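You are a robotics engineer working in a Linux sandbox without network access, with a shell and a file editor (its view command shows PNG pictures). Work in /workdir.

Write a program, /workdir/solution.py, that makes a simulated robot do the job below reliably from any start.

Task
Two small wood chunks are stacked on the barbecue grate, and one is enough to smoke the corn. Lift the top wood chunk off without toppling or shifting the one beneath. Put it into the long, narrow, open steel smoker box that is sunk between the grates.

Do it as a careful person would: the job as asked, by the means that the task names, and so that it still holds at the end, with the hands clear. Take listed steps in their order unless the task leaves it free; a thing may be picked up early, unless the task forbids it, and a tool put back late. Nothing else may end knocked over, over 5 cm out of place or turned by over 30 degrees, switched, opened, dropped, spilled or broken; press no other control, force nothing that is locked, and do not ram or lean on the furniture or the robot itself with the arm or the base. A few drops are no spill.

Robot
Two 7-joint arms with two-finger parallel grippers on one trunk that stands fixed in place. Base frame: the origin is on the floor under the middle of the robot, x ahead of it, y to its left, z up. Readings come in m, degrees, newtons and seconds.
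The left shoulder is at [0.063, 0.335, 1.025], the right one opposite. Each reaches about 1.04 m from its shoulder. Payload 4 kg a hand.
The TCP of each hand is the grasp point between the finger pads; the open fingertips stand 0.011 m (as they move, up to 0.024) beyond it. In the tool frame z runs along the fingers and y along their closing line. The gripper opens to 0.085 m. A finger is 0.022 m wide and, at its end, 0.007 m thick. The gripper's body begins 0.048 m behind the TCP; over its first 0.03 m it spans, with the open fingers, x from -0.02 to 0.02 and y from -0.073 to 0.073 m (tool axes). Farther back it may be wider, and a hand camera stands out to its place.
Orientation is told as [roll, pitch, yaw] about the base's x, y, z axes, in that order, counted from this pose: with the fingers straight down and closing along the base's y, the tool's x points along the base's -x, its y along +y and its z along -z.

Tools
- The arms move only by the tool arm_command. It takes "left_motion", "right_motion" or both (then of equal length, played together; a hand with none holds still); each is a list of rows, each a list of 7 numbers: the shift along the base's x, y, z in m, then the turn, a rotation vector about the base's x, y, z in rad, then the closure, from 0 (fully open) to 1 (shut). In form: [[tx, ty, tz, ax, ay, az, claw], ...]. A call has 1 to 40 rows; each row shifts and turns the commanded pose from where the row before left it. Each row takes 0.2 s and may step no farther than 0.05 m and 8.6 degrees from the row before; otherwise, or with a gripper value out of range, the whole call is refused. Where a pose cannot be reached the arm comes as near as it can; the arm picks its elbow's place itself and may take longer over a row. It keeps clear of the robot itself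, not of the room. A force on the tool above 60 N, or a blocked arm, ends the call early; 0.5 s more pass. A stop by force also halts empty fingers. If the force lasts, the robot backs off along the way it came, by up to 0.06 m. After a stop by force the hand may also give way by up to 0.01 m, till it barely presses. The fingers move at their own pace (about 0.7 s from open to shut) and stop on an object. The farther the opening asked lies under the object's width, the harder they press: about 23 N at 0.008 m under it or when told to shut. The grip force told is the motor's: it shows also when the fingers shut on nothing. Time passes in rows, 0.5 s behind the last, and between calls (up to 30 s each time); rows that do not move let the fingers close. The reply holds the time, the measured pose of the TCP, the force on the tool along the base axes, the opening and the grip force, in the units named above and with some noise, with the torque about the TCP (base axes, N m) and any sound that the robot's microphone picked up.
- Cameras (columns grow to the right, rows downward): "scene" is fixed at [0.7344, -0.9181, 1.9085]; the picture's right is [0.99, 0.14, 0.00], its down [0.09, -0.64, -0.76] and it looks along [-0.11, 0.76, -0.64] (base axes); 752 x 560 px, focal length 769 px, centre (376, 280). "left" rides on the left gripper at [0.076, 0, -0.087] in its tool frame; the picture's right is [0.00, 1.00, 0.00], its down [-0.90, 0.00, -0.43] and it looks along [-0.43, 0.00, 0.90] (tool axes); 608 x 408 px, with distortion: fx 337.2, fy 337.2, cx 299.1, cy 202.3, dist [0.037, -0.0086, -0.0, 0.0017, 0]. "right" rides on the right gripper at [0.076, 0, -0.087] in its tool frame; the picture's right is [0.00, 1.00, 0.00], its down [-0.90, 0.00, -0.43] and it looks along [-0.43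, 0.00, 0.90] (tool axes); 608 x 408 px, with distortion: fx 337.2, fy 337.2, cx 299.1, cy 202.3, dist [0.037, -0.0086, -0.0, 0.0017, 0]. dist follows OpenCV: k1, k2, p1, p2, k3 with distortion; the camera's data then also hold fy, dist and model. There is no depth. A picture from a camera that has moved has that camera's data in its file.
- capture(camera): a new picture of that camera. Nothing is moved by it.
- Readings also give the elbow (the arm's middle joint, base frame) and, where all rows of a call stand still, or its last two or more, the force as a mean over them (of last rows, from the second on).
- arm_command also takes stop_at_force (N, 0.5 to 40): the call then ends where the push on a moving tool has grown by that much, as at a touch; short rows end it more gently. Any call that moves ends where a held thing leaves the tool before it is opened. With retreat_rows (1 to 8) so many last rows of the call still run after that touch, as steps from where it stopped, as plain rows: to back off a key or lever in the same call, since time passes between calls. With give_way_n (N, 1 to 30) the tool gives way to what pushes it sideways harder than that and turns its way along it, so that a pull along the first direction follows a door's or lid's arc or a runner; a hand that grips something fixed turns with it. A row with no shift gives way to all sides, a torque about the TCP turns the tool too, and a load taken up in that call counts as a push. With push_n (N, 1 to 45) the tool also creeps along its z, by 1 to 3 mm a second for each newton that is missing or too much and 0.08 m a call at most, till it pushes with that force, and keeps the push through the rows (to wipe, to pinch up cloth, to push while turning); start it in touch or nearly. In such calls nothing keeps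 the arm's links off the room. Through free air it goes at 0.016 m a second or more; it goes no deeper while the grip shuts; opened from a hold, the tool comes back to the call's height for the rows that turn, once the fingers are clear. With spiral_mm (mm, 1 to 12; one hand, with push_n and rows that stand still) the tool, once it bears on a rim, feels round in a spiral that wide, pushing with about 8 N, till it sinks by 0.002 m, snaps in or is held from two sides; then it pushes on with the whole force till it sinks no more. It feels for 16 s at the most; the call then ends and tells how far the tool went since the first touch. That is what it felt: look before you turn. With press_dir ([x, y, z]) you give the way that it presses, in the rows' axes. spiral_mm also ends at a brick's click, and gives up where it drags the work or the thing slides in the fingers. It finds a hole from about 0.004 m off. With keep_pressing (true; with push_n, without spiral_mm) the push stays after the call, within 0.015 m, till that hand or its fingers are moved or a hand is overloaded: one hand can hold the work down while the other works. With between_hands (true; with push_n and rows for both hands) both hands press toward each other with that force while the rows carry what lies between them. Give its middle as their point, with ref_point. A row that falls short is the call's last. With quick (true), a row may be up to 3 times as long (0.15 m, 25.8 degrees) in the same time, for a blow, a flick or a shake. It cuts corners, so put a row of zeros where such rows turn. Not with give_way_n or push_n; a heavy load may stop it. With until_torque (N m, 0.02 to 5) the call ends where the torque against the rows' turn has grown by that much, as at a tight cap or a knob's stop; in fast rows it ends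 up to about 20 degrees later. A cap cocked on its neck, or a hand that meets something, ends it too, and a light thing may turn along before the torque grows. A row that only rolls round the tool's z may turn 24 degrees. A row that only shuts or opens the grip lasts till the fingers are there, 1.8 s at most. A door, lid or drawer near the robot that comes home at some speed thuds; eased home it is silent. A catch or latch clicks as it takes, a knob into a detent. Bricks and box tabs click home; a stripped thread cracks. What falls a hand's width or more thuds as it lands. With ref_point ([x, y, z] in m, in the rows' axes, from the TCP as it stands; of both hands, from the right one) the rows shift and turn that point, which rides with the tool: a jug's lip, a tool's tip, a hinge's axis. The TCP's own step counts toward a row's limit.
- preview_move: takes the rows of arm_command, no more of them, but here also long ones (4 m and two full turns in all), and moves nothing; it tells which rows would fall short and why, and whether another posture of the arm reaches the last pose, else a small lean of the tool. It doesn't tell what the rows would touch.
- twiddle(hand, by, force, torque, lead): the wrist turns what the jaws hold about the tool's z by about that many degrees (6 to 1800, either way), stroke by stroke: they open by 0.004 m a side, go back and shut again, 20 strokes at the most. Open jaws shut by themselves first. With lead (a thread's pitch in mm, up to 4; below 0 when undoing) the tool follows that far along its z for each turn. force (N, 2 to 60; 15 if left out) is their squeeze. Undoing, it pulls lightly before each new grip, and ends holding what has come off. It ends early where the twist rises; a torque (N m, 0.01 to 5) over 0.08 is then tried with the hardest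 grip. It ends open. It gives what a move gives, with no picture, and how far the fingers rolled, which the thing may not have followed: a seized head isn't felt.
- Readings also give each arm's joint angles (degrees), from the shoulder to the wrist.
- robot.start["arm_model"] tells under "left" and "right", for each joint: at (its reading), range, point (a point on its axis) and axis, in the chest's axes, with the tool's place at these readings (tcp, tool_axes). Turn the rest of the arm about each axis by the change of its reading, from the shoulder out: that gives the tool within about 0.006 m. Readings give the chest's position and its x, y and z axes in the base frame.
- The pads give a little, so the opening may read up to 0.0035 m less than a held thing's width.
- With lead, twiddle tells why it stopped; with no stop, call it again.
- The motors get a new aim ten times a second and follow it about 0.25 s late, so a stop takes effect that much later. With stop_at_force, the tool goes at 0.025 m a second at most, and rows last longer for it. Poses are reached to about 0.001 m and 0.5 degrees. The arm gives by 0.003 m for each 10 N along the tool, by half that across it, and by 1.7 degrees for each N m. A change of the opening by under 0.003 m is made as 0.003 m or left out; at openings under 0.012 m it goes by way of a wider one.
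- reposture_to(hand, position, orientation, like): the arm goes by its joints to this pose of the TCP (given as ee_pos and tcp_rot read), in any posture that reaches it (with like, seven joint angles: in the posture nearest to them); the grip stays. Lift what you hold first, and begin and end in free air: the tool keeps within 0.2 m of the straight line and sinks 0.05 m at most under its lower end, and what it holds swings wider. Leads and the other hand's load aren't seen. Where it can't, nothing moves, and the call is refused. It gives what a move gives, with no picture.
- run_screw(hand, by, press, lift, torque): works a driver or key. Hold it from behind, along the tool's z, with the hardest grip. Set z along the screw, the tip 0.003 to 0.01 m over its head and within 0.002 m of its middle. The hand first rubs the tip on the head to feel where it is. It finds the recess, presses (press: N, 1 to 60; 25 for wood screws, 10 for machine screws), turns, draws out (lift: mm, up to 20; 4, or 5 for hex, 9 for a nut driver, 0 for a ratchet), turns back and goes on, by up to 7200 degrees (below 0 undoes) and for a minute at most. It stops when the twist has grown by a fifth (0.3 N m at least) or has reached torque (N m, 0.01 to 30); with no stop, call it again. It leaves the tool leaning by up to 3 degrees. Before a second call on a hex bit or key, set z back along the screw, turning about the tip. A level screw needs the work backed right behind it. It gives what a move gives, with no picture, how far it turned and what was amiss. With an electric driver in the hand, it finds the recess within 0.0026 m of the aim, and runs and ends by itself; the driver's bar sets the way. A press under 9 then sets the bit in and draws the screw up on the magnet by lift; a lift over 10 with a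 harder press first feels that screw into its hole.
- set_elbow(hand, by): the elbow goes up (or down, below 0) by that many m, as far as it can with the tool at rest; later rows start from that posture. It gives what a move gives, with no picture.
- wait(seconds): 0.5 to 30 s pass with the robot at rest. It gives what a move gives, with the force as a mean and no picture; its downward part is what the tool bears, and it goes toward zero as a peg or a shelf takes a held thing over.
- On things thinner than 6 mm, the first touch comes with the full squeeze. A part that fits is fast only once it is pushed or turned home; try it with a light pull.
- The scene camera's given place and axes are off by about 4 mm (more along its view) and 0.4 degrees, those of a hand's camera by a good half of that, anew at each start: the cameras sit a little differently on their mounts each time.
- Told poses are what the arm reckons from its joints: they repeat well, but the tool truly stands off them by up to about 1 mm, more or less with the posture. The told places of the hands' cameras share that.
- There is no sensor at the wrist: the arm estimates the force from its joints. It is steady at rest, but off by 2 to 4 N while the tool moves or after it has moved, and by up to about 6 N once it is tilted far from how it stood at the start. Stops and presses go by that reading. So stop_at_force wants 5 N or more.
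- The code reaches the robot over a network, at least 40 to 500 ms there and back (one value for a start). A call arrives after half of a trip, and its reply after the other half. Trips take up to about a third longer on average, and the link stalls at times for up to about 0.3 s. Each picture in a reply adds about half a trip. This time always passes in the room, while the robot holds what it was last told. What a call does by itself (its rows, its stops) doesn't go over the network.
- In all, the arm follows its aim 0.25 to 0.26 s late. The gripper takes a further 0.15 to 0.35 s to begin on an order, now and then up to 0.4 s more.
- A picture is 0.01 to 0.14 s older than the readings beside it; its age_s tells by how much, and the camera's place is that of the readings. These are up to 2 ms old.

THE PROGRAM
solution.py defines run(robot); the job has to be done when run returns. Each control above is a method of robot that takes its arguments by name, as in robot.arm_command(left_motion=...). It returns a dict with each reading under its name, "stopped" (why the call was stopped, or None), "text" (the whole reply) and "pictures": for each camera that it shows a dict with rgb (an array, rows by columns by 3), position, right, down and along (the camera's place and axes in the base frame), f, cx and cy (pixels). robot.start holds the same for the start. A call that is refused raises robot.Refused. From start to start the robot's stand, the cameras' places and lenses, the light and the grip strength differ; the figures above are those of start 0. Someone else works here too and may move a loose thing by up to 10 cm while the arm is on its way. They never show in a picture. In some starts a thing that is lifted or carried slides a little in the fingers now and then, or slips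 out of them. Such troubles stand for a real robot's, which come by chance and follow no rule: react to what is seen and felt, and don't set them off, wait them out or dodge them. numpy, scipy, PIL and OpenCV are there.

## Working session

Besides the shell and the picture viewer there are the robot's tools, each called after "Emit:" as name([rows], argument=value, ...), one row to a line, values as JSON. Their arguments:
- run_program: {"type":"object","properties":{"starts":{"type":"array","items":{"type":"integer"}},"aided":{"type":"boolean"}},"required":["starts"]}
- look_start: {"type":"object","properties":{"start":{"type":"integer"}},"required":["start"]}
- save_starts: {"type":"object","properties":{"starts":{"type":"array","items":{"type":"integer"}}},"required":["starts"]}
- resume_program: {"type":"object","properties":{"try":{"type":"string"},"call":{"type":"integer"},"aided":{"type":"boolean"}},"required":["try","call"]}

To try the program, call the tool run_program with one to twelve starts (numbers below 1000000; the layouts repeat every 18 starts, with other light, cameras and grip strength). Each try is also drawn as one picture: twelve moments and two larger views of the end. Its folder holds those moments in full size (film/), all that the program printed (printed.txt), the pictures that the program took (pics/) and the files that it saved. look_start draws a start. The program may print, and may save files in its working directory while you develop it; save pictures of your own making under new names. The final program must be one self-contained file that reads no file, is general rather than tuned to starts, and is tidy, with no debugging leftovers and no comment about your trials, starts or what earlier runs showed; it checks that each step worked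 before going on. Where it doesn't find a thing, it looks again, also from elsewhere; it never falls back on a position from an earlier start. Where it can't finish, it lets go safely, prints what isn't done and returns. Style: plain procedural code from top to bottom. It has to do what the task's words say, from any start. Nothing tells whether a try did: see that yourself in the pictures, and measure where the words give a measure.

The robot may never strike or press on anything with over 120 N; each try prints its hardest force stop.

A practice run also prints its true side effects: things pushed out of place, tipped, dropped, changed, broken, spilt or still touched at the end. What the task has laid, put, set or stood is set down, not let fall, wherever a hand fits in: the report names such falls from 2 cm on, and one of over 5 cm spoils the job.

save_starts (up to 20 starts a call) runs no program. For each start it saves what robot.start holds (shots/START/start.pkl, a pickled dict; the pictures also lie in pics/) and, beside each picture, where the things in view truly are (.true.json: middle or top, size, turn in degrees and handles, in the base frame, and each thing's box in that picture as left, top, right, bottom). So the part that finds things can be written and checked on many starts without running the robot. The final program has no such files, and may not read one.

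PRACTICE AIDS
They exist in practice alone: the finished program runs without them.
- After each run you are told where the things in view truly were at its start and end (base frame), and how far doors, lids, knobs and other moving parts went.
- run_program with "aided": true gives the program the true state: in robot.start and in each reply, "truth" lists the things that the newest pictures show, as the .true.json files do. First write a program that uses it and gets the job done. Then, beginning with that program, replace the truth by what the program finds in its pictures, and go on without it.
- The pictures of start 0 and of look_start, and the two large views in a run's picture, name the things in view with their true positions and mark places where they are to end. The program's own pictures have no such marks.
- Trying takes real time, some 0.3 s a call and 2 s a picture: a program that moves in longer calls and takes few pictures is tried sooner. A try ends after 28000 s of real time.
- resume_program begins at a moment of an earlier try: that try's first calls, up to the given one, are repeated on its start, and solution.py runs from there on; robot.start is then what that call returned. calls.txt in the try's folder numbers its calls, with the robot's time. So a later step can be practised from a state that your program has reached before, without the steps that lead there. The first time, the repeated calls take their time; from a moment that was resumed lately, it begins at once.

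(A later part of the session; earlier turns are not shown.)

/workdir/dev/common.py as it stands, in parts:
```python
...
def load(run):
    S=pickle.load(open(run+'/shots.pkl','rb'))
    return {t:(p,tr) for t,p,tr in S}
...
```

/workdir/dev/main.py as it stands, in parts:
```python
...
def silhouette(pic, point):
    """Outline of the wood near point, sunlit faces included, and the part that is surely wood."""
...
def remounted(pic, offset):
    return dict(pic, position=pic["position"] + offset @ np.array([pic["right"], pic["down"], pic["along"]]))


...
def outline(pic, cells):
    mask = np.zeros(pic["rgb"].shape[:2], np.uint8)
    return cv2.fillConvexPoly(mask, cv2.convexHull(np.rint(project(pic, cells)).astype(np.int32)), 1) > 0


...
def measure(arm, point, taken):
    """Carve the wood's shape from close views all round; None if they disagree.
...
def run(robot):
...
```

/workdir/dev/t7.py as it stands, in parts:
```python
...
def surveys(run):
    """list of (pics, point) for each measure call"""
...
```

View /tmp/c.png

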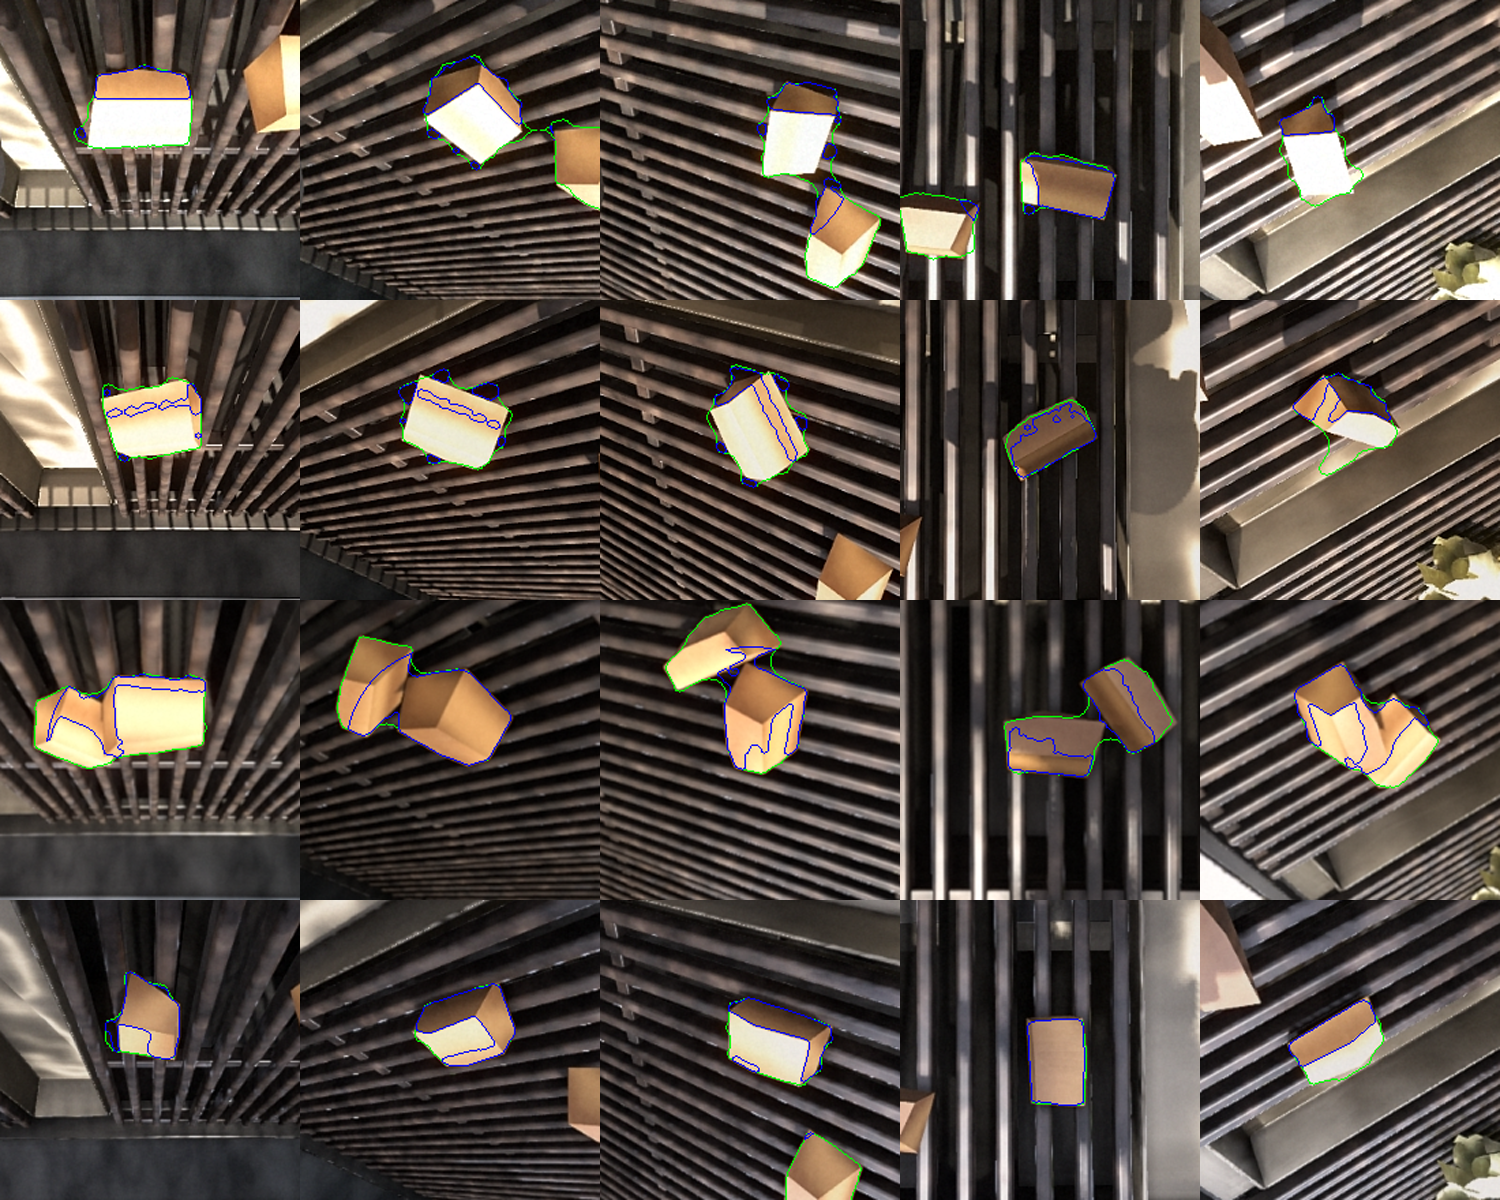

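```bash
cd /workdir; cp dev/main.py solution.py; wc -l dev/main.py; cat dev/main.py
```

```text
577 dev/main.py
"""Lift the top wood chunk off the stack and set it down in the smoker box.

The left arm does the job with its hand camera. Lengths are in metres, angles in degrees.
A hand orientation is a yaw and a lean: the horizontal vector toward which the hand's body tips.
"""
import itertools

import cv2
import numpy as np
from numpy.linalg import norm
from scipy import ndimage
from scipy.optimize import least_squares
from scipy.spatial.transform import Rotation

UP = np.array([0.0, 0.0, 1.0])
MM = 0.001

# The robot.
SHOULDER = np.array([0.063, 0.335, 1.025])
FINGERS_DOWN = np.diag([-1.0, 1.0, -1.0])
CAMERA = np.array([0.076, 0.0, -0.087])
WRIST_TO_TCP = 0.31
WRIST_REACH = 0.705
FULL_OPENING = 0.085
TIP_LENGTH = 0.022
FINGER_HALF_WIDTH = 0.011
MAX_ROWS = 40
# A posture near the trunk with the elbow up, from which the wrist can turn three quarters round.
HOME = [0.4, 0.2, 1.18]
HOME_JOINTS = [20, 8, 0, 75, 0, 97, 158]

# Where the search sweeps: ahead of the arm, at worktop height.
SEARCH_AIMS = [np.array([0.7, y, 0.95]) for y in (0.1, 0.35, -0.15)]
# Views, each as yaw, lean, angle between the line of sight and the fingers, and distance.
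WIDE_VIEWS = [(15, (-12, 14), 25, 0.33), (0, (-22, 0), 25, 0.33), (0, (-12, -14), 25, 0.33)]
BOX_VIEW = (0, (-12, 0), 25, 0.33)
CLOSE_VIEWS = [(0, (-35, 0), 38, 0.22), (50, (-25, -12), 36, 0.22), (90, (-20, -12), 36, 0.22),
               (180, (-25, 0), 28, 0.22), (250, (-18, 22), 36, 0.22)]

CAMERA_UP_ROLL = 22      # tips the hand so that its camera rides high and looks straight down
STACK_HEIGHT = 0.042     # wood that stands higher than this is two chunks
LEAST_CELLS = 5000       # cubic millimetres; less than this is no chunk
END_CLEARANCE = 0.105    # from the box's near end to where the chunk goes
ATTEMPTS = 6


class Unfinished(Exception):
    """The job can't be carried on; the message tells why."""


# ---------------------------------------------------------------- moving the arm

def tipping(lean):
    lean = np.asarray(lean, float)
    return Rotation.from_rotvec(np.cross(UP, np.insert(lean, 2, 0, axis=-1)), degrees=True)


def tool_axes(yaw, lean):
    return (tipping(lean) * Rotation.from_euler("z", yaw, degrees=True)).as_matrix() @ FINGERS_DOWN


def note_reading(arm, reading, yaw_about):
    """Keep the measured pose, with the yaw unwrapped to lie near yaw_about."""
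    turned = Rotation.from_euler("xyz", reading["left_tcp_rot"], degrees=True)
    body = turned.apply(UP)
    lean = body[:2] / max(norm(body[:2]), 1e-9) * np.degrees(np.arccos(min(body[2], 1.0)))
    yaw = (tipping(lean).inv() * turned).as_rotvec(degrees=True)[2]
    arm.update(position=np.array(reading["left_ee_pos"], float), lean=lean,
               yaw=yaw_about + (yaw - yaw_about + 180) % 360 - 180,
               width=reading["left_width"], squeeze=reading["left_finger_force"], stopped=reading["stopped"])


def move(arm, position, yaw=None, lean=None, step=0.03, **stops):
    """Go straight to a pose. Tells whether the hand got there, neither stopped nor falling short."""
    shift = position - arm["position"]
    turn = 0.0 if yaw is None else yaw - arm["yaw"]
    bend = np.zeros(2) if lean is None else lean - arm["lean"]
    count = int(np.ceil(max(1, norm(shift) / step, (abs(turn) + norm(bend)) / 8)))
    yaws = arm["yaw"] + np.linspace(0, turn, count + 1)
    axes = [tool_axes(y, arm["lean"] + b) for y, b in zip(yaws, np.linspace((0, 0), bend, count + 1))]
    claw = 1 - arm["opening"] / FULL_OPENING
    rows = [np.r_[shift / count, Rotation.from_matrix(after @ before.T).as_rotvec(), claw].tolist()
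            for before, after in zip(axes, axes[1:])]
    for first in range(0, count, MAX_ROWS):
        reading = arm["robot"].arm_command(left_motion=rows[first:first + MAX_ROWS], **stops)
        note_reading(arm, reading, yaws[first:first + MAX_ROWS + 1].mean())
        if arm["stopped"]:
            return False
    return norm(arm["position"] - position) < 0.008 and abs(arm["yaw"] - yaws[-1]) < 5


def go_home(arm):
    if arm["position"][2] < HOME[2] - 0.06:
        move(arm, arm["position"] + 0.06 * UP)
    reading = arm["robot"].reposture_to(hand="left", position=HOME, orientation=[0, 0, 0], like=HOME_JOINTS)
    note_reading(arm, reading, 0)
    if norm(arm["position"] - HOME) > 0.02:
        raise Unfinished("the arm could not take its working posture")


def set_opening(arm, opening):
    arm["opening"] = float(np.clip(opening, 0, FULL_OPENING))
    move(arm, arm["position"])


def holding(arm):
    return arm["width"] > arm["opening"] + 0.004 and arm["squeeze"] > 5


def in_reach(position, fingers):
    return norm(position - WRIST_TO_TCP * fingers - SHOULDER, axis=-1) < WRIST_REACH


def snapshot(arm):
    return arm["robot"].capture(camera="left")["pictures"]["left"]


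def look(arm, target, view):
    """Take a picture of target, leaning the hand toward the shoulder as far as reach needs."""
    yaw, lean, angle, distance = view
    sight = CAMERA + distance * np.array([-np.sin(np.radians(angle)), 0, np.cos(np.radians(angle))])
    homeward = (SHOULDER - target)[:2] / norm((SHOULDER - target)[:2])
    for extra in range(25):
        leaned = lean + extra * homeward
        axes = tool_axes(yaw, leaned)
        position = target - axes @ sight
        if in_reach(position, axes[:, 2]):
            break
    if not move(arm, position, yaw, leaned) and not arm["stopped"]:
        go_home(arm)
        move(arm, position, yaw, leaned)
    if arm["stopped"]:
        raise Unfinished("the arm was stopped on its way to a viewpoint")
    return snapshot(arm)


def hand_orientations(position, closing):
    """Reachable orientations whose jaws close along a line, as (cost, yaw, lean), best of each way round."""
    leans = np.array([p for p in itertools.product(range(-32, 33), repeat=2) if norm(p) <= 32], float)
    tips = tipping(leans)
    reachable = in_reach(position, tips.apply(-UP))
    found = []
    for line in (closing, -closing):
        x, y, z = tips.inv().apply(line).T
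        heading = np.arctan2(-x, y)
        yaws = (np.degrees(heading) + 45) % 360 - 45
        rolls = leans[:, 0] * np.cos(heading) + leans[:, 1] * np.sin(heading)
        costs = np.hypot(3 * np.degrees(np.arcsin(z)), rolls - CAMERA_UP_ROLL)
        costs[~reachable | (yaws < -15) | (yaws > 285) | (rolls < -15)] = np.inf
        best = np.argmin(costs)
        if np.isfinite(costs[best]):
            found.append((costs[best], yaws[best], leans[best]))
    return sorted(found, key=lambda option: option[0])


# ---------------------------------------------------------------- pictures

def project(pic, points):
    offsets = np.asarray(points, float) - pic["position"]
    depth = np.maximum(offsets @ pic["along"], MM)
    x = np.clip(offsets @ pic["right"] / depth, -1.5, 1.5)
    y = np.clip(offsets @ pic["down"] / depth, -1.5, 1.5)
    k1, k2, p1, p2, k3 = pic.get("dist", np.zeros(5))
    rr = x * x + y * y
    gain = 1 + rr * (k1 + rr * (k2 + rr * k3))
    u = x * gain + 2 * p1 * x * y + p2 * (rr + 2 * x * x)
    v = y * gain + p1 * (rr + 2 * y * y) + 2 * p2 * x * y
    return np.stack([pic["cx"] + pic["f"] * u, pic["cy"] + pic.get("fy", pic["f"]) * v], -1)


def rays(pic, pixels):
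    lens = np.array([[pic["f"], 0, pic["cx"]], [0, pic.get("fy", pic["f"]), pic["cy"]], [0, 0, 1]])
    distortion = np.asarray(pic.get("dist", np.zeros(5)), float)
    flat = cv2.undistortPoints(np.asarray(pixels, float).reshape(-1, 1, 2), lens, distortion)[:, 0]
    directions = flat[:, :1] * pic["right"] + flat[:, 1:] * pic["down"] + pic["along"]
    return directions / norm(directions, axis=1, keepdims=True)


def disc(radius):
    size = 2 * max(1, int(round(radius))) + 1
    return cv2.getStructuringElement(cv2.MORPH_ELLIPSE, (size, size))


def morph(mask, operation, radius):
    return cv2.morphologyEx(mask.astype(np.uint8), operation, disc(radius)) > 0


def tints(pic):
    """Per pixel: red over blue and red over green, both free of the colour cast, and the red level."""
    rgb = cv2.GaussianBlur(pic["rgb"].astype(np.float32), (0, 0), 0.8)
    log = np.log(rgb + 12)
    plain = (rgb.mean(2) > 35) & (rgb.mean(2) < 170)
    warm, red = log[..., 0] - log[..., 2], log[..., 0] - log[..., 1]
    return warm - np.median(warm[plain]), red - np.median(red[plain]), rgb[..., 0]


def plan_view(pic, origin, axes, firsts, seconds):
    """Log brightness on a level grid around origin, and where neither frame nor fingers hide it."""
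    grid = origin + firsts[:, None, None] * axes[0] + seconds[None, :, None] * axes[1]
    u, v = np.moveaxis(project(pic, grid).astype(np.float32), -1, 0)
    grey = cv2.remap(pic["rgb"].astype(np.float32).mean(2), u, v, cv2.INTER_LINEAR)
    height, width = pic["rgb"].shape[:2]
    seen = (u > 1) & (v > 1) & (u < width - 2) & (v < height - 2)
    seen &= (v < pic["cy"] + 0.11 * pic["f"]) | (np.abs(u - pic["cx"]) < 0.3 * pic["f"])
    return np.log(grey + 12), seen


def grate_detail(pic, origin, radius):
    steps = np.arange(-radius, radius, MM)
    grey, seen = plan_view(pic, origin, np.eye(3), steps, steps)
    return np.tanh((grey - cv2.blur(grey, (17, 17))) / 0.2) * seen


def grate_height(pics, point):
    """The level under point at which the bars of all pictures fall on one another."""
    drops = np.arange(-0.01, 0.06, MM)
    scores = []
    for drop in drops:
        layers = np.array([grate_detail(pic, point - drop * UP, 0.09) for pic in pics])
        scores.append(np.sum(layers.sum(0) ** 2) / (np.sum(layers ** 2) + 1))
    return point[2] - drops[np.argmax(scores)]


# ---------------------------------------------------------------- finding wood

def wood_blobs(pic):
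    """Line of sight and angular size of each wood-coloured patch."""
    warm, red, light = tints(pic)
    mask = morph((warm > 0.2) & (red > 0.12) & (light > 50), cv2.MORPH_OPEN, 3)
    _, _, stats, centres = cv2.connectedComponentsWithStats(morph(mask, cv2.MORPH_CLOSE, 4).astype(np.uint8))
    return [(rays(pic, centre)[0], np.sqrt(area) / pic["f"])
            for centre, area in zip(centres[1:], stats[1:, cv2.CC_STAT_AREA]) if area > 150]


def wood_points(pics):
    """Places of the chunk-sized wood that all pictures agree on, the largest first."""
    eyes = np.array([pic["position"] for pic in pics])
    found = []
    for blobs in itertools.product(*map(wood_blobs, pics)):
        across = np.array([np.eye(3) - np.outer(ray, ray) for ray, _ in blobs])
        point = np.linalg.lstsq(across.sum(0), np.einsum("kij,kj->i", across, eyes), rcond=None)[0]
        miss = norm(np.einsum("kij,kj->ki", across, point - eyes), axis=1).max()
        ranges = np.array([(point - eye) @ ray for eye, (ray, _) in zip(eyes, blobs)])
        sizes = ranges * [size for _, size in blobs]
        if miss < 0.008 and ranges.max() < 0.7 and 0.012 < sizes.min() and sizes.max() < 0.08:
            found.append((sizes.mean(), point))
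    return [point for _, point in sorted(found, key=lambda item: -item[0])]


def search(arm, aims, wanted=lambda point: True):
    """Look at one aim after another till wanted wood shows. Gives its place, or None, and the pictures."""
    set_opening(arm, FULL_OPENING)
    for aim in aims:
        pics = [look(arm, aim, view) for view in WIDE_VIEWS]
        for point in filter(wanted, wood_points(pics)):
            return point, pics
    return None, pics


def silhouette(pic, point):
    """Outline of the wood near point, sunlit faces included, and the part that is surely wood."""
    warm, red, light = tints(pic)
    per_mm = pic["f"] / norm(point - pic["position"]) * MM
    rows, columns = np.indices(light.shape)
    u, v = project(pic, point)
    away = np.hypot(columns - u, rows - v) / per_mm
    if not (away < 25).any():
        return np.zeros((2, *light.shape), bool)
    pale = light > max(160, 0.78 * np.percentile(light[away < 25], 90))
    pale &= morph(morph(pale, cv2.MORPH_OPEN, 4 * per_mm), cv2.MORPH_DILATE, 2 * per_mm)
    loose = ((warm > 0.2) & (red > 0.03)) | pale
    glow = light < 0.55 * cv2.dilate(light, disc(4))
    mask = morph(loose & ~glow, cv2.MORPH_CLOSE, 5) & morph(loose, cv2.MORPH_CLOSE, 1)
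    mask = morph(ndimage.binary_fill_holes(mask), cv2.MORPH_OPEN, 2.5 * per_mm)
    core = morph((warm > 0.27) & (red > 0.08) & mask, cv2.MORPH_OPEN, 1.5 * per_mm) & (away < 50)
    labels = ndimage.label(mask)[0]
    mask &= np.isin(labels, labels[core | (pale & (away < 20))])
    return morph(mask, cv2.MORPH_CLOSE, 7 * per_mm), core


def remounted(pic, offset):
    return dict(pic, position=pic["position"] + offset @ np.array([pic["right"], pic["down"], pic["along"]]))


def mount_offset(pics, masks, point):
    """The camera's shift on its mount that makes each pair of outlines share its tangent planes."""
    rims = [rays(pic, cv2.convexHull(cv2.findNonZero(mask.astype(np.uint8)))) for pic, mask in zip(pics, masks)]

    def misses(offset):
        eyes = [remounted(pic, offset)["position"] for pic in pics]
        gaps = []
        for i, j in itertools.combinations(range(len(pics)), 2):
            base = (eyes[j] - eyes[i]) / norm(eyes[j] - eyes[i])
            side = np.cross(base, point - eyes[i])
            lever = norm(side)
            ahead = np.cross(side, base)
            one, other = (np.arctan2(rims[k] @ side, rims[k] @ ahead) for k in (i, j))
            gaps += [(one.min() - other.min()) * lever, (one.max() - other.max()) * lever]
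        return np.r_[np.array(gaps) / 0.0007, offset / [0.003, 0.003, 0.006]]

    return least_squares(misses, np.zeros(3), loss="cauchy", x_scale=MM).x


def carve(pics, masks, point):
    """The millimetre cells around point that lie within every outline."""
    steps = np.arange(-0.06, 0.06, MM)
    cells = point + np.stack(np.meshgrid(steps, steps, steps), -1).reshape(-1, 3)
    for pic, mask in zip(pics, masks):
        u, v = np.rint(project(pic, cells)).astype(int).T
        inside = (u >= 0) & (v >= 0) & (u < mask.shape[1]) & (v < mask.shape[0])
        cells = cells[inside & mask[v * inside, u * inside]]
    return cells


def largest_piece(cells):
    """The largest body among the cells, without thin fins."""
    index = np.rint((cells - cells.min(0)) / MM).astype(int)
    solid = np.zeros(index.max(0) + 1, bool)
    solid[tuple(index.T)] = True
    labels = ndimage.label(ndimage.binary_opening(solid, np.ones((5, 5, 5))))[0][tuple(index.T)]
    return cells[labels == 1 + np.argmax(np.bincount(labels, minlength=2)[1:])]


def outline(pic, cells):
    mask = np.zeros(pic["rgb"].shape[:2], np.uint8)
    return cv2.fillConvexPoly(mask, cv2.convexHull(np.rint(project(pic, cells)).astype(np.int32)), 1) > 0


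def shows(pic, wood, share=0.9):
    """Whether a picture shows the chunk, with that share of all its wood lying where it was measured."""
    pic = remounted(pic, wood["offset"])
    mask, core = silhouette(pic, wood["point"])
    chunk = outline(pic, wood["chunk"])
    explained = core & (chunk | outline(pic, wood["lower"]))
    return (mask & chunk).sum() > 0.6 * chunk.sum() and explained.sum() >= share * core.sum()


def measure(arm, point, taken):
    """Carve the wood's shape from close views all round; None if they disagree.

    Gives the cells of the chunk to take and of the lower one, and the level that the first rests on.
    taken is the measurement by which the chunk was last lifted, if it has slipped since.
    """
    pics = [look(arm, point, view) for view in CLOSE_VIEWS]
    masks = [silhouette(pic, point)[0] for pic in pics]
    spread = min(norm(a["position"] - b["position"]) for a, b in itertools.combinations(pics, 2))
    if spread < 0.03 or not all(mask.any() for mask in masks):
        return None
    offset = taken["offset"] if taken else mount_offset(pics, masks, point)
    true_pics = [remounted(pic, offset) for pic in pics]
    grate = taken["grate"] if taken else grate_height(true_pics, point)
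    cells = carve(true_pics, masks, point)
    cells = cells[cells[:, 2] > grate]
    if len(cells) < LEAST_CELLS:
        return None

    top = np.percentile(cells[:, 2], 99.5)
    on_base = not taken or norm((cells.mean(0) - taken["lower"].mean(0))[:2]) < 0.015
    if on_base and top - grate > STACK_HEIGHT:
        level = (top + grate) / 2
        chunk, lower = cells[cells[:, 2] > level], cells[cells[:, 2] <= level]
    elif taken:
        level, lower = grate, taken["lower"]
        footprint = cv2.convexHull((lower[:, :2] / MM).astype(np.float32))
        chunk = cells[[cv2.pointPolygonTest(footprint, tuple(cell), True) < -2 for cell in cells[:, :2] / MM]]
        chunk = largest_piece(chunk) if len(chunk) else chunk
    else:
        return None
    wood = dict(point=point, offset=offset, grate=grate, chunk=chunk, lower=lower, level=level)
    return wood if len(chunk) > LEAST_CELLS and all(shows(pic, wood, 0.8) for pic in pics) else None


# ---------------------------------------------------------------- finding the box

def bar_pattern(pic, origin):
    """The direction across the grate's bars, to the left, and their pitch."""
    power = np.abs(np.fft.rfft2(grate_detail(pic, origin, 0.25), (2048, 2048)))
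    fx, fy = np.meshgrid(np.fft.fftfreq(2048, MM), np.fft.rfftfreq(2048, MM), indexing="ij")
    peak = np.argmax(power * (np.hypot(fx, fy) > 30) * (np.hypot(fx, fy) < 110))
    wave = np.array([fx.flat[peak], fy.flat[peak], 0])
    return wave / norm(wave), 1 / norm(wave)


def box_in(pic, origin, across, pitch):
    """A long strip with bars on both sides and neither bars nor slots in it, or None."""
    along = np.cross(across, UP)
    lengthwise, sideways = np.arange(-0.25, 0.25, MM), np.arange(-0.4, 0.4, MM)
    grey, seen = plan_view(pic, origin, (along, across), lengthwise, sideways)
    grey = np.minimum(grey, np.median(grey[seen]) + 0.3)  # flattens the reflections on the steel
    ripple = np.tanh((grey - cv2.blur(grey, (int(pitch / MM), 1))) / 0.15)
    wave = ndimage.gaussian_filter(ripple * np.exp(2j * np.pi * sideways / pitch), (8, 0.6 * pitch / MM))
    bars = seen & ndimage.binary_opening((np.abs(wave) > 0.33) | ~seen, np.ones((1, int(2 * pitch / MM))))
    slots = grey < cv2.blur(grey, (1, 25)) - 0.25
    grate = seen & (bars.sum(1) > 0.3 * seen.sum(1))[:, None]
    barred = bars.sum(0) > 0.4 * grate.sum(0)
    for (gap,) in ndimage.find_objects(ndimage.label(~barred)[0]):
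        rows = np.flatnonzero(grate[:, gap].all(1) & (bars[:, gap].mean(1) < 0.5))
        if 60 < gap.stop - gap.start < 140 and len(rows) > 100 and slots[rows, gap].mean() < 0.04:
            end = origin + lengthwise[rows[0]] * along + sideways[gap].mean() * across
            return dict(end=end, along=along, across=across, width=(gap.stop - gap.start) * MM)
    return None


def find_box(arm, origin, pattern):
    """Look for the box round origin, a point on the grate, and confirm it from in line with it."""
    for aside in (0, -0.2, 0.2, -0.1, 0.1):
        aim = origin + aside * pattern[0]
        glimpse = box_in(look(arm, aim, BOX_VIEW), aim, *pattern)
        if glimpse:
            aim = glimpse["end"] + END_CLEARANCE * glimpse["along"]
            box = box_in(look(arm, aim, BOX_VIEW), aim, *pattern)
            if box and abs((box["end"] - glimpse["end"]) @ box["across"]) < 0.025:
                return box
    raise Unfinished("the smoker box was not found")


def in_box(box, point):
    offset = point - box["end"]
    return offset @ box["along"] > 0 and abs(offset @ box["across"]) < box["width"] / 2 and offset[2] < -0.008


# ---------------------------------------------------------------- taking the chunk

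def closing_lines(chunk):
    """Lines to close the jaws along: square to the chunk's ends, and across it."""
    middle = chunk.mean(0)
    short, long = np.insert(np.linalg.eigh(np.cov(chunk[:, :2].T))[1].T, 2, 0, axis=1)
    levels = np.linspace(*np.percentile(chunk[:, 2], [15, 80]), 8)
    halfway = [np.percentile((chunk[np.abs(chunk[:, 2] - level) < MM] - middle) @ long, [2, 98]).mean()
               for level in levels]
    ends = long - np.clip(np.polyfit(levels, halfway, 1)[0], -0.25, 0.25) * UP
    return ends / norm(ends), short


def plan_grip(wood):
    """A grip with the fingertips above what the chunk rests on and clear of the lower chunk, or None."""
    chunk, lower, level = wood["chunk"], wood["lower"], wood["level"]
    middle = chunk.mean(0)
    plans = []
    for penalty, line in zip((0, 40), closing_lines(chunk)):
        low, high = np.percentile((chunk - middle) @ line, [2, 98])
        for (cost, yaw, lean), play in itertools.product(hand_orientations(middle + 0.016 * UP, line), (0.03, 0.014)):
            axes = tool_axes(yaw, lean)
            opening = min(high - low + play, FULL_OPENING)
            droop = FINGER_HALF_WIDTH * abs(axes[2, 0]) + opening / 2 * norm(np.cross(axes[:, 1], line))
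            depth = (level + 0.006 + droop - middle[2]) / axes[2, 2] - TIP_LENGTH
            position = middle + (low + high) / 2 * line + depth * axes[:, 2]
            x, y, z = ((lower - position) @ axes).T
            touched = (np.abs(x) < FINGER_HALF_WIDTH + 0.004) & (np.abs(y) < opening / 2 + 0.012) & (z < TIP_LENGTH)
            if touched.sum() < 50 and high - low < FULL_OPENING - 0.01:
                plans.append(dict(cost=cost + penalty - 300 * play, position=position, yaw=yaw, lean=lean,
                                  width=high - low, opening=opening, chunk=(chunk - position) @ axes))
    return min(plans, key=lambda plan: plan["cost"], default=None)


def take(arm, wood, grip):
    """Close on the chunk if it still lies as measured. Tells whether it is held; if not, the hand is clear."""
    ready = grip["position"] - 0.06 * tool_axes(grip["yaw"], grip["lean"])[:, 2]
    if not move(arm, ready, grip["yaw"], grip["lean"]) or not shows(snapshot(arm), wood):
        return False
    set_opening(arm, grip["opening"])
    arrived = (move(arm, grip["position"], grip["yaw"], grip["lean"], step=0.005, stop_at_force=10)
               and move(arm, grip["position"]) and norm(arm["position"] - grip["position"]) < 0.003)
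    if arrived and shows(snapshot(arm), wood):
        for opening in np.arange(grip["width"] + 0.008, grip["width"] - 0.012, -0.0045):
            set_opening(arm, opening)
        set_opening(arm, arm["width"] - 0.014)
        if holding(arm):
            return True
        set_opening(arm, grip["opening"])
    move(arm, ready, step=0.01)
    return False


# ---------------------------------------------------------------- putting it down

def let_go(arm):
    set_opening(arm, arm["width"] + 0.02)
    move(arm, arm["position"])
    move(arm, arm["position"] + 0.08 * UP, step=0.01)


def lower_to_touch(arm, depth):
    """Sink slowly by at most depth. Tells whether the held chunk came to rest on something."""
    move(arm, arm["position"] - depth * UP, step=0.002, stop_at_force=7)
    return bool(arm["stopped"]) and holding(arm)


def put_in_box(arm, grip, box):
    """Lift the held chunk off, carry it low over the grate and lower it till it rests on the box's floor.

    Returns early if the chunk leaves the fingers.
    """
    lifted = arm["position"] + 0.022 * UP
    move(arm, lifted, step=0.005)
    for farther in (0, 0.03, 0.06):
        spot = box["end"] + (END_CLEARANCE + farther) * box["along"]
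        options = hand_orientations(spot - 0.015 * UP, box["along"])
        if not options:
            break
        _, yaw, lean = options[0]
        load = grip["chunk"] @ tool_axes(yaw, lean).T
        over = spot - np.r_[load.mean(0)[:2], load[:, 2].min() - 0.015]
        halfway = np.r_[(arm["position"] + over)[:2] / 2, max(lifted[2], over[2])]
        for position in (halfway, over):
            if holding(arm):
                move(arm, position, yaw, lean, step=0.015)
        if not holding(arm):
            return
        if norm(arm["position"] - over) < 0.01:
            touched = lower_to_touch(arm, 0.078)
            if not holding(arm) or (touched and over[2] - arm["position"][2] > 0.04):
                return
            move(arm, over, step=0.01)
    raise Unfinished("the chunk could not be lowered to the floor of the box")


def give_up(arm):
    """Set a held chunk down on what lies under it, and draw the hand back."""
    if holding(arm):
        lower_to_touch(arm, 0.1)
    let_go(arm)


# ---------------------------------------------------------------- the job

def do_job(arm):
    """Gives the lower chunk's place before the lift, and the pictures that show the top one in the box."""
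    go_home(arm)
    point, pics = search(arm, SEARCH_AIMS * 2)
    if point is None:
        raise Unfinished("no wood chunks were found")
    origin = np.r_[point[:2], grate_height(pics, point)]
    box = find_box(arm, origin, bar_pattern(pics[1], origin))
    spot = box["end"] + END_CLEARANCE * box["along"]
    taken = None

    for _ in range(ATTEMPTS):
        wood = measure(arm, np.r_[point[:2], max(point[2], origin[2] + 0.028)], taken)
        grip = plan_grip(wood) if wood else None
        if grip and take(arm, wood, grip):
            taken = wood
            box["end"][2] = wood["grate"]
            put_in_box(arm, grip, box)
            let_go(arm)

        if not taken:
            point, _ = search(arm, [point] + SEARCH_AIMS * 2)
            if point is None:
                raise Unfinished("the wood chunks are no longer to be seen")
            continue
        base = taken["lower"].mean(0)
        point, pics = search(arm, [(base + spot) / 2, spot, base], lambda p: norm((p - base)[:2]) > 0.03)
        if point is None:
            point = base
        elif in_box(box, point):
            return base, pics
    raise Unfinished("the chunk could not be taken and carried over")


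def run(robot):
    arm = dict(robot=robot, opening=FULL_OPENING)
    note_reading(arm, robot.start, 0)
    try:
        base, pics = do_job(arm)
    except (Unfinished, robot.Refused) as reason:
        give_up(arm)
        print(f"Not done: the top chunk is not known to be in the smoker box, as {reason}.")
        return

    def at_base(point):
        return norm((point - base)[:2]) < 0.015

    if any(map(at_base, wood_points(pics))) or search(arm, [base], at_base)[0] is not None:
        print("Done: the top chunk lies in the smoker box, and the lower one is where it was.")
    else:
        print("The top chunk lies in the smoker box, but the lower one was not seen in its place.")
```

```bash
cd /workdir/dev; cat tail.py; echo ------; cat drop.py; echo ------; cat t7.py; echo -----; cat common.py; ls ../runs | tail -40
```

```text
# ---- development logging
import pickle as _pk
_LOG = []; _PICS = []
def _fmt(v):
        return '{' + ' '.join(f'{k}={_fmt(x)}' for k, x in v.items() if k not in ('robot', 'rgb')) + '}' if 'rgb' not in v else 'pic'
    if isinstance(v, np.ndarray):
        return str(np.round(v, 4).tolist()) if v.size <= 6 else f'arr{v.shape}'
    if isinstance(v, (list, tuple)):
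        return '(' + ','.join(_fmt(x) for x in v) + ')'
    if isinstance(v, float):
        return f'{v:.4g}'
    return str(v)
def _wrap(name):
    f = globals()[name]
    def g(*a, **k):
        r = f(*a, **k); _LOG.append(f'{name} -> {_fmt(r)}'); return r
    globals()[name] = g
for _n in 'wood_points grate_height box_in measure shows closing_lines plan_grip take lower_to_touch'.split():
    _wrap(_n)
_snap = snapshot
def snapshot(arm):
    p = _snap(arm); _PICS.append(p); _LOG.append(f'pic {len(_PICS) - 1}'); return p
_note = note_reading
def note_reading(arm, r, y):
    _note(arm, r, y)
    _LOG.append(f"  t{r['t']} {_fmt(arm)} F{r['left_force']} J{r['left_joint angles']}" + (f" STOP {r['stopped']}" if r['stopped'] else ''))
_run = run
def run(robot):
    try:
        _run(robot)
    finally:
        open('log.txt', 'w').write('\n'.join(_LOG) + '\n'); _pk.dump(_PICS, open('pics.pkl', 'wb'))
------
# development only: lets the chunk fall once during the first carry
_DROP = dict(done=False)
_put = put_in_box
def put_in_box(arm, grip, box):
    if not _DROP['done']:
        _DROP['done'] = True
        rng = np.random.default_rng(int(abs(arm['robot'].start['left_ee_pos'][0]) * 1e4 + abs(arm['robot'].start['right_ee_pos'][1]) * 1e5))
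        f = FRACS[rng.integers(len(FRACS))]
        p0 = arm['position'] + 0.022 * UP; move(arm, p0, step=0.005)
        spot = box['end'] + END_CLEARANCE * box['along']; _, yaw, lean = hand_orientations(spot - 0.015 * UP, box['along'])[0]
        g = min(1, 2 * f); p = p0 + f * np.r_[(spot - p0)[:2], 0] - max(0, 2 * f - 1) * 0.033 * UP
        move(arm, p, arm['yaw'] + g * (yaw - arm['yaw']), arm['lean'] + g * (lean - arm['lean']), step=0.015)
        o = arm['opening']; set_opening(arm, o + 0.026); set_opening(arm, o); _LOG.append(f'DROP at {f}'); print('drop at', f)
        return
    return _put(arm, grip, box)
------
import pickle,re,sys,numpy as np,cv2
from main import *
from common import crop
def surveys(run):
    """list of (pics, point) for each measure call"""
    P=pickle.load(open(run+'/pics.pkl','rb')); out=[]; last=None
    for l in open(run+'/log.txt'):
        if l.startswith('pic '): last=int(l.split()[1])
        if l.startswith('measure'):
            pics=P[last-4:last+1]
            A=0;b=0
            for p,v in zip(pics,CLOSE_VIEWS):
                a=np.radians(v[2])-np.arctan2(0.43,0.9); d=p['along']*np.cos(a)+p['down']*np.sin(a); M=np.eye(3)-np.outer(d,d); A=A+M; b=b+M@p['position']
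            out.append((pics,np.linalg.solve(A,b)))
    return out
def drawn(p,pt,h=110):
    m,c=silhouette(p,pt); im=p['rgb'].copy()
    im[m&~morph(m,cv2.MORPH_ERODE,1)]=(0,255,0); im[c&~morph(c,cv2.MORPH_ERODE,1)]=(0,0,255)
    return crop(dict(p,rgb=im),pt,h,300)
if __name__=='__main__':
    rows=[]
    for r in sys.argv[1:]:
        pics,pt=surveys('../runs/'+r)[1]
        rows.append(np.hstack([drawn(p,pt) for p in pics]))
    cv2.imwrite('/tmp/c.png',np.vstack(rows)[...,::-1])
-----
import pickle,numpy as np,cv2,json
def project(p,P):
    d=np.asarray(P,float)-p['position']
    z=d@p['along']; x=d@p['right']/z; y=d@p['down']/z
    if 'dist' in p:
        k1,k2,p1,p2,k3=p['dist']; r=x*x+y*y; s=1+r*(k1+r*(k2+r*k3))
        x,y=x*s+2*p1*x*y+p2*(r+2*x*x),y*s+p1*(r+2*y*y)+2*p2*x*y
    return np.stack([p['cx']+p['f']*x,p['cy']+p.get('fy',p['f'])*y],-1)
def ray(p,uv):
    K=np.array([[p['f'],0,p['cx']],[0,p.get('fy',p['f']),p['cy']],[0,0,1]])
    x=cv2.undistortPoints(np.array([[uv]],float),K,np.array(p.get('dist',np.zeros(5))))[0,0]
    d=x[0]*p['right']+x[1]*p['down']+p['along']; return d/np.linalg.norm(d)
def tri(L):
    A=0;b=0
    for o,d in L:
        M=np.eye(3)-np.outer(d,d);A=A+M;b=b+M@o
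    P=np.linalg.solve(A,b); return P,[round(np.linalg.norm(np.cross(P-o,d)),4) for o,d in L]
def rect(p,z,x0,x1,y0,y1,s=0.001):
    X,Y=np.meshgrid(np.arange(x0,x1,s),np.arange(y0,y1,s),indexing='ij')
    uv=project(p,np.stack([X,Y,np.full_like(X,z)],-1)).astype(np.float32)
    return cv2.remap(p['rgb'],uv[...,0],uv[...,1],cv2.INTER_LINEAR)
import glob
RUNS=sorted(glob.glob('/workdir/runs/004_start*'),key=lambda s:int(s.split('start')[-1]))+['/workdir/runs/003_start2']
def load(run):
    S=pickle.load(open(run+'/shots.pkl','rb'))
    return {t:(p,tr) for t,p,tr in S}
def chunks(tr): return sorted([t for t in tr if t['name']=='wood chunk'],key=lambda t:-t['centre'][2])
def crop(p,P,h=70,size=None):
    u,v=np.round(project(p,P)).astype(int)
    im=cv2.copyMakeBorder(p['rgb'],h,h,h,h,0)[v:v+2*h,u:u+2*h]
    return im if size is None else cv2.resize(im,(size,size),interpolation=cv2.INTER_CUBIC)
002_start1
003_start2
004_start0
004_start10
004_start11
004_start12
004_start13
004_start3
004_start4
004_start5
004_start6
004_start7
004_start8
004_start9
005_start18
005_start19
005_start20
006_start21
006_start22
006_start23
007_start24
007_start25
007_start26
007_start27
007_start28
007_start29
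007_start30
007_start31
007_start32
007_start33
007_start34
007_start35
009_start1
009_start108
009_start112
009_start2
009_start6
009_start8
```

```bash
cd /workdir/dev; cat > t8.py <<'EOF'
import pickle,sys,glob,numpy as np,cv2
import main
from main import *
from t7 import surveys
from multiprocessing import Pool
def replay(run):
    """woods for each survey, with the pictures that follow it"""
    P=pickle.load(open(run+'/pics.pkl','rb')); L=open(run+'/log.txt').read().split('\n')
    S=surveys(run); ids=[]; last=None; cur=None
    for l in L:
        if l.startswith('pic '): last=int(l.split()[1])
        if l.startswith('measure'): cur=dict(after=[],took=False); ids.append(cur)
        elif l.startswith('shows') and cur is not None and cur.get('plan') and not cur.get('end'): cur['after'].append(P[last])
        elif l.startswith('plan_grip'): cur['plan']=True
        elif l.startswith('take'): cur['took']='True' in l; cur['end']=True
    out=[]; taken=None; real=main.shows
    for (pics,pt),c in zip(S,ids):
        it=iter(pics); main.look=lambda *a: next(it); main.shows=lambda *a: True
        w=main.measure(None,pt,taken); main.shows=real
        out.append((w,pics,c['after'],taken is not None))
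        if c['took']: taken=w
    return out
def stats(pic,wood,shift=np.zeros(3)):
    pic=remounted(pic,wood['offset']); mask,core=silhouette(pic,wood['point']+shift)
    ch=outline(pic,wood['chunk']+shift); ex=ch|outline(pic,wood['lower']+shift)
    return (mask&ch).sum()/ch.sum(), (core&ex).sum()/max(core.sum(),1), (core&~ex).sum()/ch.sum()
def job(run):
    R=replay(run); pickle.dump(R,open('/tmp/rep_'+run.split('/')[-1]+'.pkl','wb')); s=''
    for k,(w,pics,after,tk) in enumerate(R):
        if w is None: s+=f'{run[-12:]} {k} None\n'; continue
        a=np.array([stats(p,w) for p in pics])
        s+=f"{run[-12:]} {k} n{len(w['chunk'])} survey cov {a[:,0].min():.2f} sh {a[:,1].min():.2f} stray {a[:,2].max():.2f} | "+' '.join('(%.2f %.2f %.2f)'%stats(p,w) for p in after)+'\n'
    return s
if __name__=='__main__':
    runs=sorted(glob.glob('../runs/00[679]_*'))
    with Pool(4) as p: print(''.join(p.map(job,runs)))
EOF
nproc; time python t8.py
```

```text
2
/006_start21 0 n26963 survey cov 0.97 sh 0.95 stray 0.07 | (0.92 1.00 0.00) (0.82 0.97 0.02)
/006_start22 0 n31113 survey cov 0.96 sh 0.91 stray 0.03 | (0.93 1.00 0.00) (0.85 0.99 0.01)
/006_start23 0 n29943 survey cov 0.97 sh 0.96 stray 0.05 | (0.93 1.00 0.00) (0.86 0.99 0.01)
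/007_start24 0 n30684 survey cov 0.96 sh 0.99 stray 0.02 | (0.91 1.00 0.00) (0.83 0.99 0.01)
/007_start25 0 n29532 survey cov 0.96 sh 0.98 stray 0.02 | (0.93 1.00 0.00) (0.82 0.96 0.04)
/007_start26 0 n28804 survey cov 0.97 sh 0.94 stray 0.07 | (0.93 1.00 0.00) (0.85 0.99 0.01)
/007_start27 0 n27851 survey cov 0.96 sh 0.92 stray 0.03 | (0.91 1.00 0.00) (0.86 1.00 0.00)
/007_start28 0 n27943 survey cov 0.96 sh 0.92 stray 0.03 | (0.93 1.00 0.00) (0.81 0.98 0.02)
/007_start29 0 n28004 survey cov 0.95 sh 0.93 stray 0.05 | (0.92 1.00 0.00) (0.83 0.97 0.02)
/007_start31 0 n29773 survey cov 0.97 sh 0.88 stray 0.05 | (0.92 1.00 0.00) (0.80 0.98 0.01)
/007_start32 0 n28891 survey cov 0.96 sh 0.95 stray 0.05 | (0.90 1.00 0.00) (0.85 0.98 0.01)
/007_start33 0 n27523 survey cov 0.96 sh 0.97 stray 0.05 | (0.92 0.99 0.01) (0.84 0.97 0.03)
/007_start34 0 n29768 survey cov 0.97 sh 0.84 stray 0.05 | (0.92 1.00 0.00) (0.83 1.00 0.00)
/007_start35 0 n27895 survey cov 0.97 sh 0.94 stray 0.05 | (0.91 1.00 0.00) (0.80 1.00 0.00)
s/009_start1 0 n27859 survey cov 0.95 sh 0.88 stray 0.05 | (0.91 1.00 0.00) (0.82 1.00 0.00)
s/009_start1 1 n27900 survey cov 0.98 sh 0.92 stray 0.08 | (0.94 0.99 0.02) (0.97 0.99 0.01)
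009_start108 0 n28069 survey cov 0.96 sh 0.91 stray 0.04 | (0.90 1.00 0.00) (0.81 1.00 0.00)
009_start108 1 n31197 survey cov 0.95 sh 0.54 stray 0.12 | 
009_start108 2 n31222 survey cov 0.94 sh 0.22 stray 0.11 | 
009_start108 3 n31325 survey cov 0.94 sh 0.16 stray 0.14 | 
009_start108 4 n30939 survey cov 0.95 sh 0.14 stray 0.14 | 
009_start108 5 n31187 survey cov 0.95 sh 0.19 stray 0.13 | 
009_start112 0 n27185 survey cov 0.96 sh 0.96 stray 0.04 | (0.87 0.99 0.00) (0.81 1.00 0.00)
009_start112 1 n33433 survey cov 0.94 sh 0.80 stray 0.10 | 
009_start112 2 n34178 survey cov 0.95 sh 0.79 stray 0.11 | 
009_start112 3 n32637 survey cov 0.95 sh 0.80 stray 0.10 | 
009_start112 4 n31730 survey cov 0.95 sh 0.74 stray 0.13 | 
009_start112 5 n32637 survey cov 0.96 sh 0.75 stray 0.13 | 
s/009_start2 0 n29096 survey cov 0.96 sh 0.94 stray 0.04 | (0.91 1.00 0.00) (0.83 0.98 0.02)
s/009_start2 1 n32814 survey cov 0.92 sh 0.91 stray 0.06 | (0.99 0.97 0.02) (0.99 0.97 0.02) (0.99 0.97 0.02) (0.99 0.97 0.02) (0.99 0.97 0.02)
s/009_start2 2 n33940 survey cov 0.92 sh 0.93 stray 0.06 | (0.98 0.98 0.02) (0.98 0.98 0.02) (0.98 0.98 0.02) (0.98 0.98 0.02) (0.98 0.98 0.02)
s/009_start2 3 n33882 survey cov 0.92 sh 0.92 stray 0.05 | (0.98 0.98 0.02) (0.98 0.98 0.02) (0.98 0.98 0.02) (0.98 0.98 0.02) (0.98 0.98 0.02)
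s/009_start2 4 n33123 survey cov 0.92 sh 0.93 stray 0.04 | (0.99 0.97 0.02) (0.99 0.97 0.02) (0.99 0.97 0.02) (0.99 0.97 0.02) (0.99 0.97 0.02)
s/009_start2 5 n33788 survey cov 0.92 sh 0.93 stray 0.04 | 
s/009_start6 0 n25943 survey cov 0.96 sh 0.94 stray 0.07 | (0.90 1.00 0.00) (0.77 0.99 0.01)
s/009_start8 0 n27894 survey cov 0.96 sh 0.99 stray 0.01 | (0.90 1.00 0.00) (0.80 0.99 0.01)
s/009_start8 1 n25209 survey cov 0.97 sh 0.85 stray 0.14 | (0.99 0.89 0.10)
s/009_start8 2 n25193 survey cov 0.97 sh 0.85 stray 0.14 | (0.99 0.88 0.12)
s/009_start8 3 n25078 survey cov 0.98 sh 0.85 stray 0.14 | (0.99 0.91 0.08) (0.90 1.00 0.00)

real	0m40.445s
user	1m14.138s
sys	0m3.957s
```

```bash
cd /workdir/dev; cat > t9.py <<'EOF'
import pickle,glob,numpy as np
from t8 import *
res={}
for f in sorted(glob.glob('/tmp/rep_*.pkl')):
    R=pickle.load(open(f,'rb'))
    for w,pics,after,tk in R[:1]:
        if w is None or len(after)<2: continue
        for d in (0.004,0.007,0.01,0.02,0.04):
            for a in range(0,360,60):
                s=d*np.array([np.cos(np.radians(a)),np.sin(np.radians(a)),0])
                res.setdefault(d,[]).append([stats(p,w,s) for p in after[:2]])
for d,v in res.items():
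    v=np.array(v)
    print(d)
    for k,n in enumerate(('ready','grip')):
        print('  ',n,'cov',np.percentile(v[:,k,0],[0,10,50,90,100]).round(2),'stray',np.percentile(v[:,k,2],[0,10,50,90,100]).round(2),
          'pass old %.2f new %.2f'%(((v[:,k,0]>.6)&(v[:,k,1]>.9)).mean(),((v[:,k,0]>.7)&(v[:,k,2]<.15)).mean()))
EOF
time python t9.py
```

```text
0.004
   ready cov [0.73 0.78 0.82 0.85 0.87] stray [0.   0.02 0.06 0.1  0.13] pass old 0.73 new 1.00
   grip cov [0.63 0.69 0.77 0.92 0.94] stray [0.   0.02 0.05 0.1  0.15] pass old 0.81 new 0.82
0.007
   ready cov [0.62 0.67 0.72 0.76 0.78] stray [0.01 0.07 0.14 0.19 0.23] pass old 0.14 new 0.57
   grip cov [0.53 0.59 0.72 0.85 0.88] stray [0.02 0.07 0.11 0.17 0.22] pass old 0.16 new 0.50
0.01
   ready cov [0.51 0.56 0.63 0.67 0.69] stray [0.01 0.14 0.22 0.28 0.32] pass old 0.01 new 0.00
   grip cov [0.43 0.49 0.64 0.78 0.81] stray [0.04 0.12 0.19 0.25 0.28] pass old 0.00 new 0.21
0.02
   ready cov [0.16 0.22 0.37 0.41 0.42] stray [0.14 0.36 0.45 0.56 0.59] pass old 0.00 new 0.00
   grip cov [0.1  0.18 0.35 0.5  0.53] stray [0.15 0.31 0.42 0.55 0.6 ] pass old 0.00 new 0.00
0.04
   ready cov [0.   0.   0.04 0.07 0.08] stray [0.07 0.32 0.46 0.66 0.83] pass old 0.00 new 0.00
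   grip cov [0.   0.   0.05 0.09 0.11] stray [0.1  0.27 0.42 0.61 0.87] pass old 0.00 new 0.00
real	0m51.272s
user	0m48.188s
sys	0m3.206s
```

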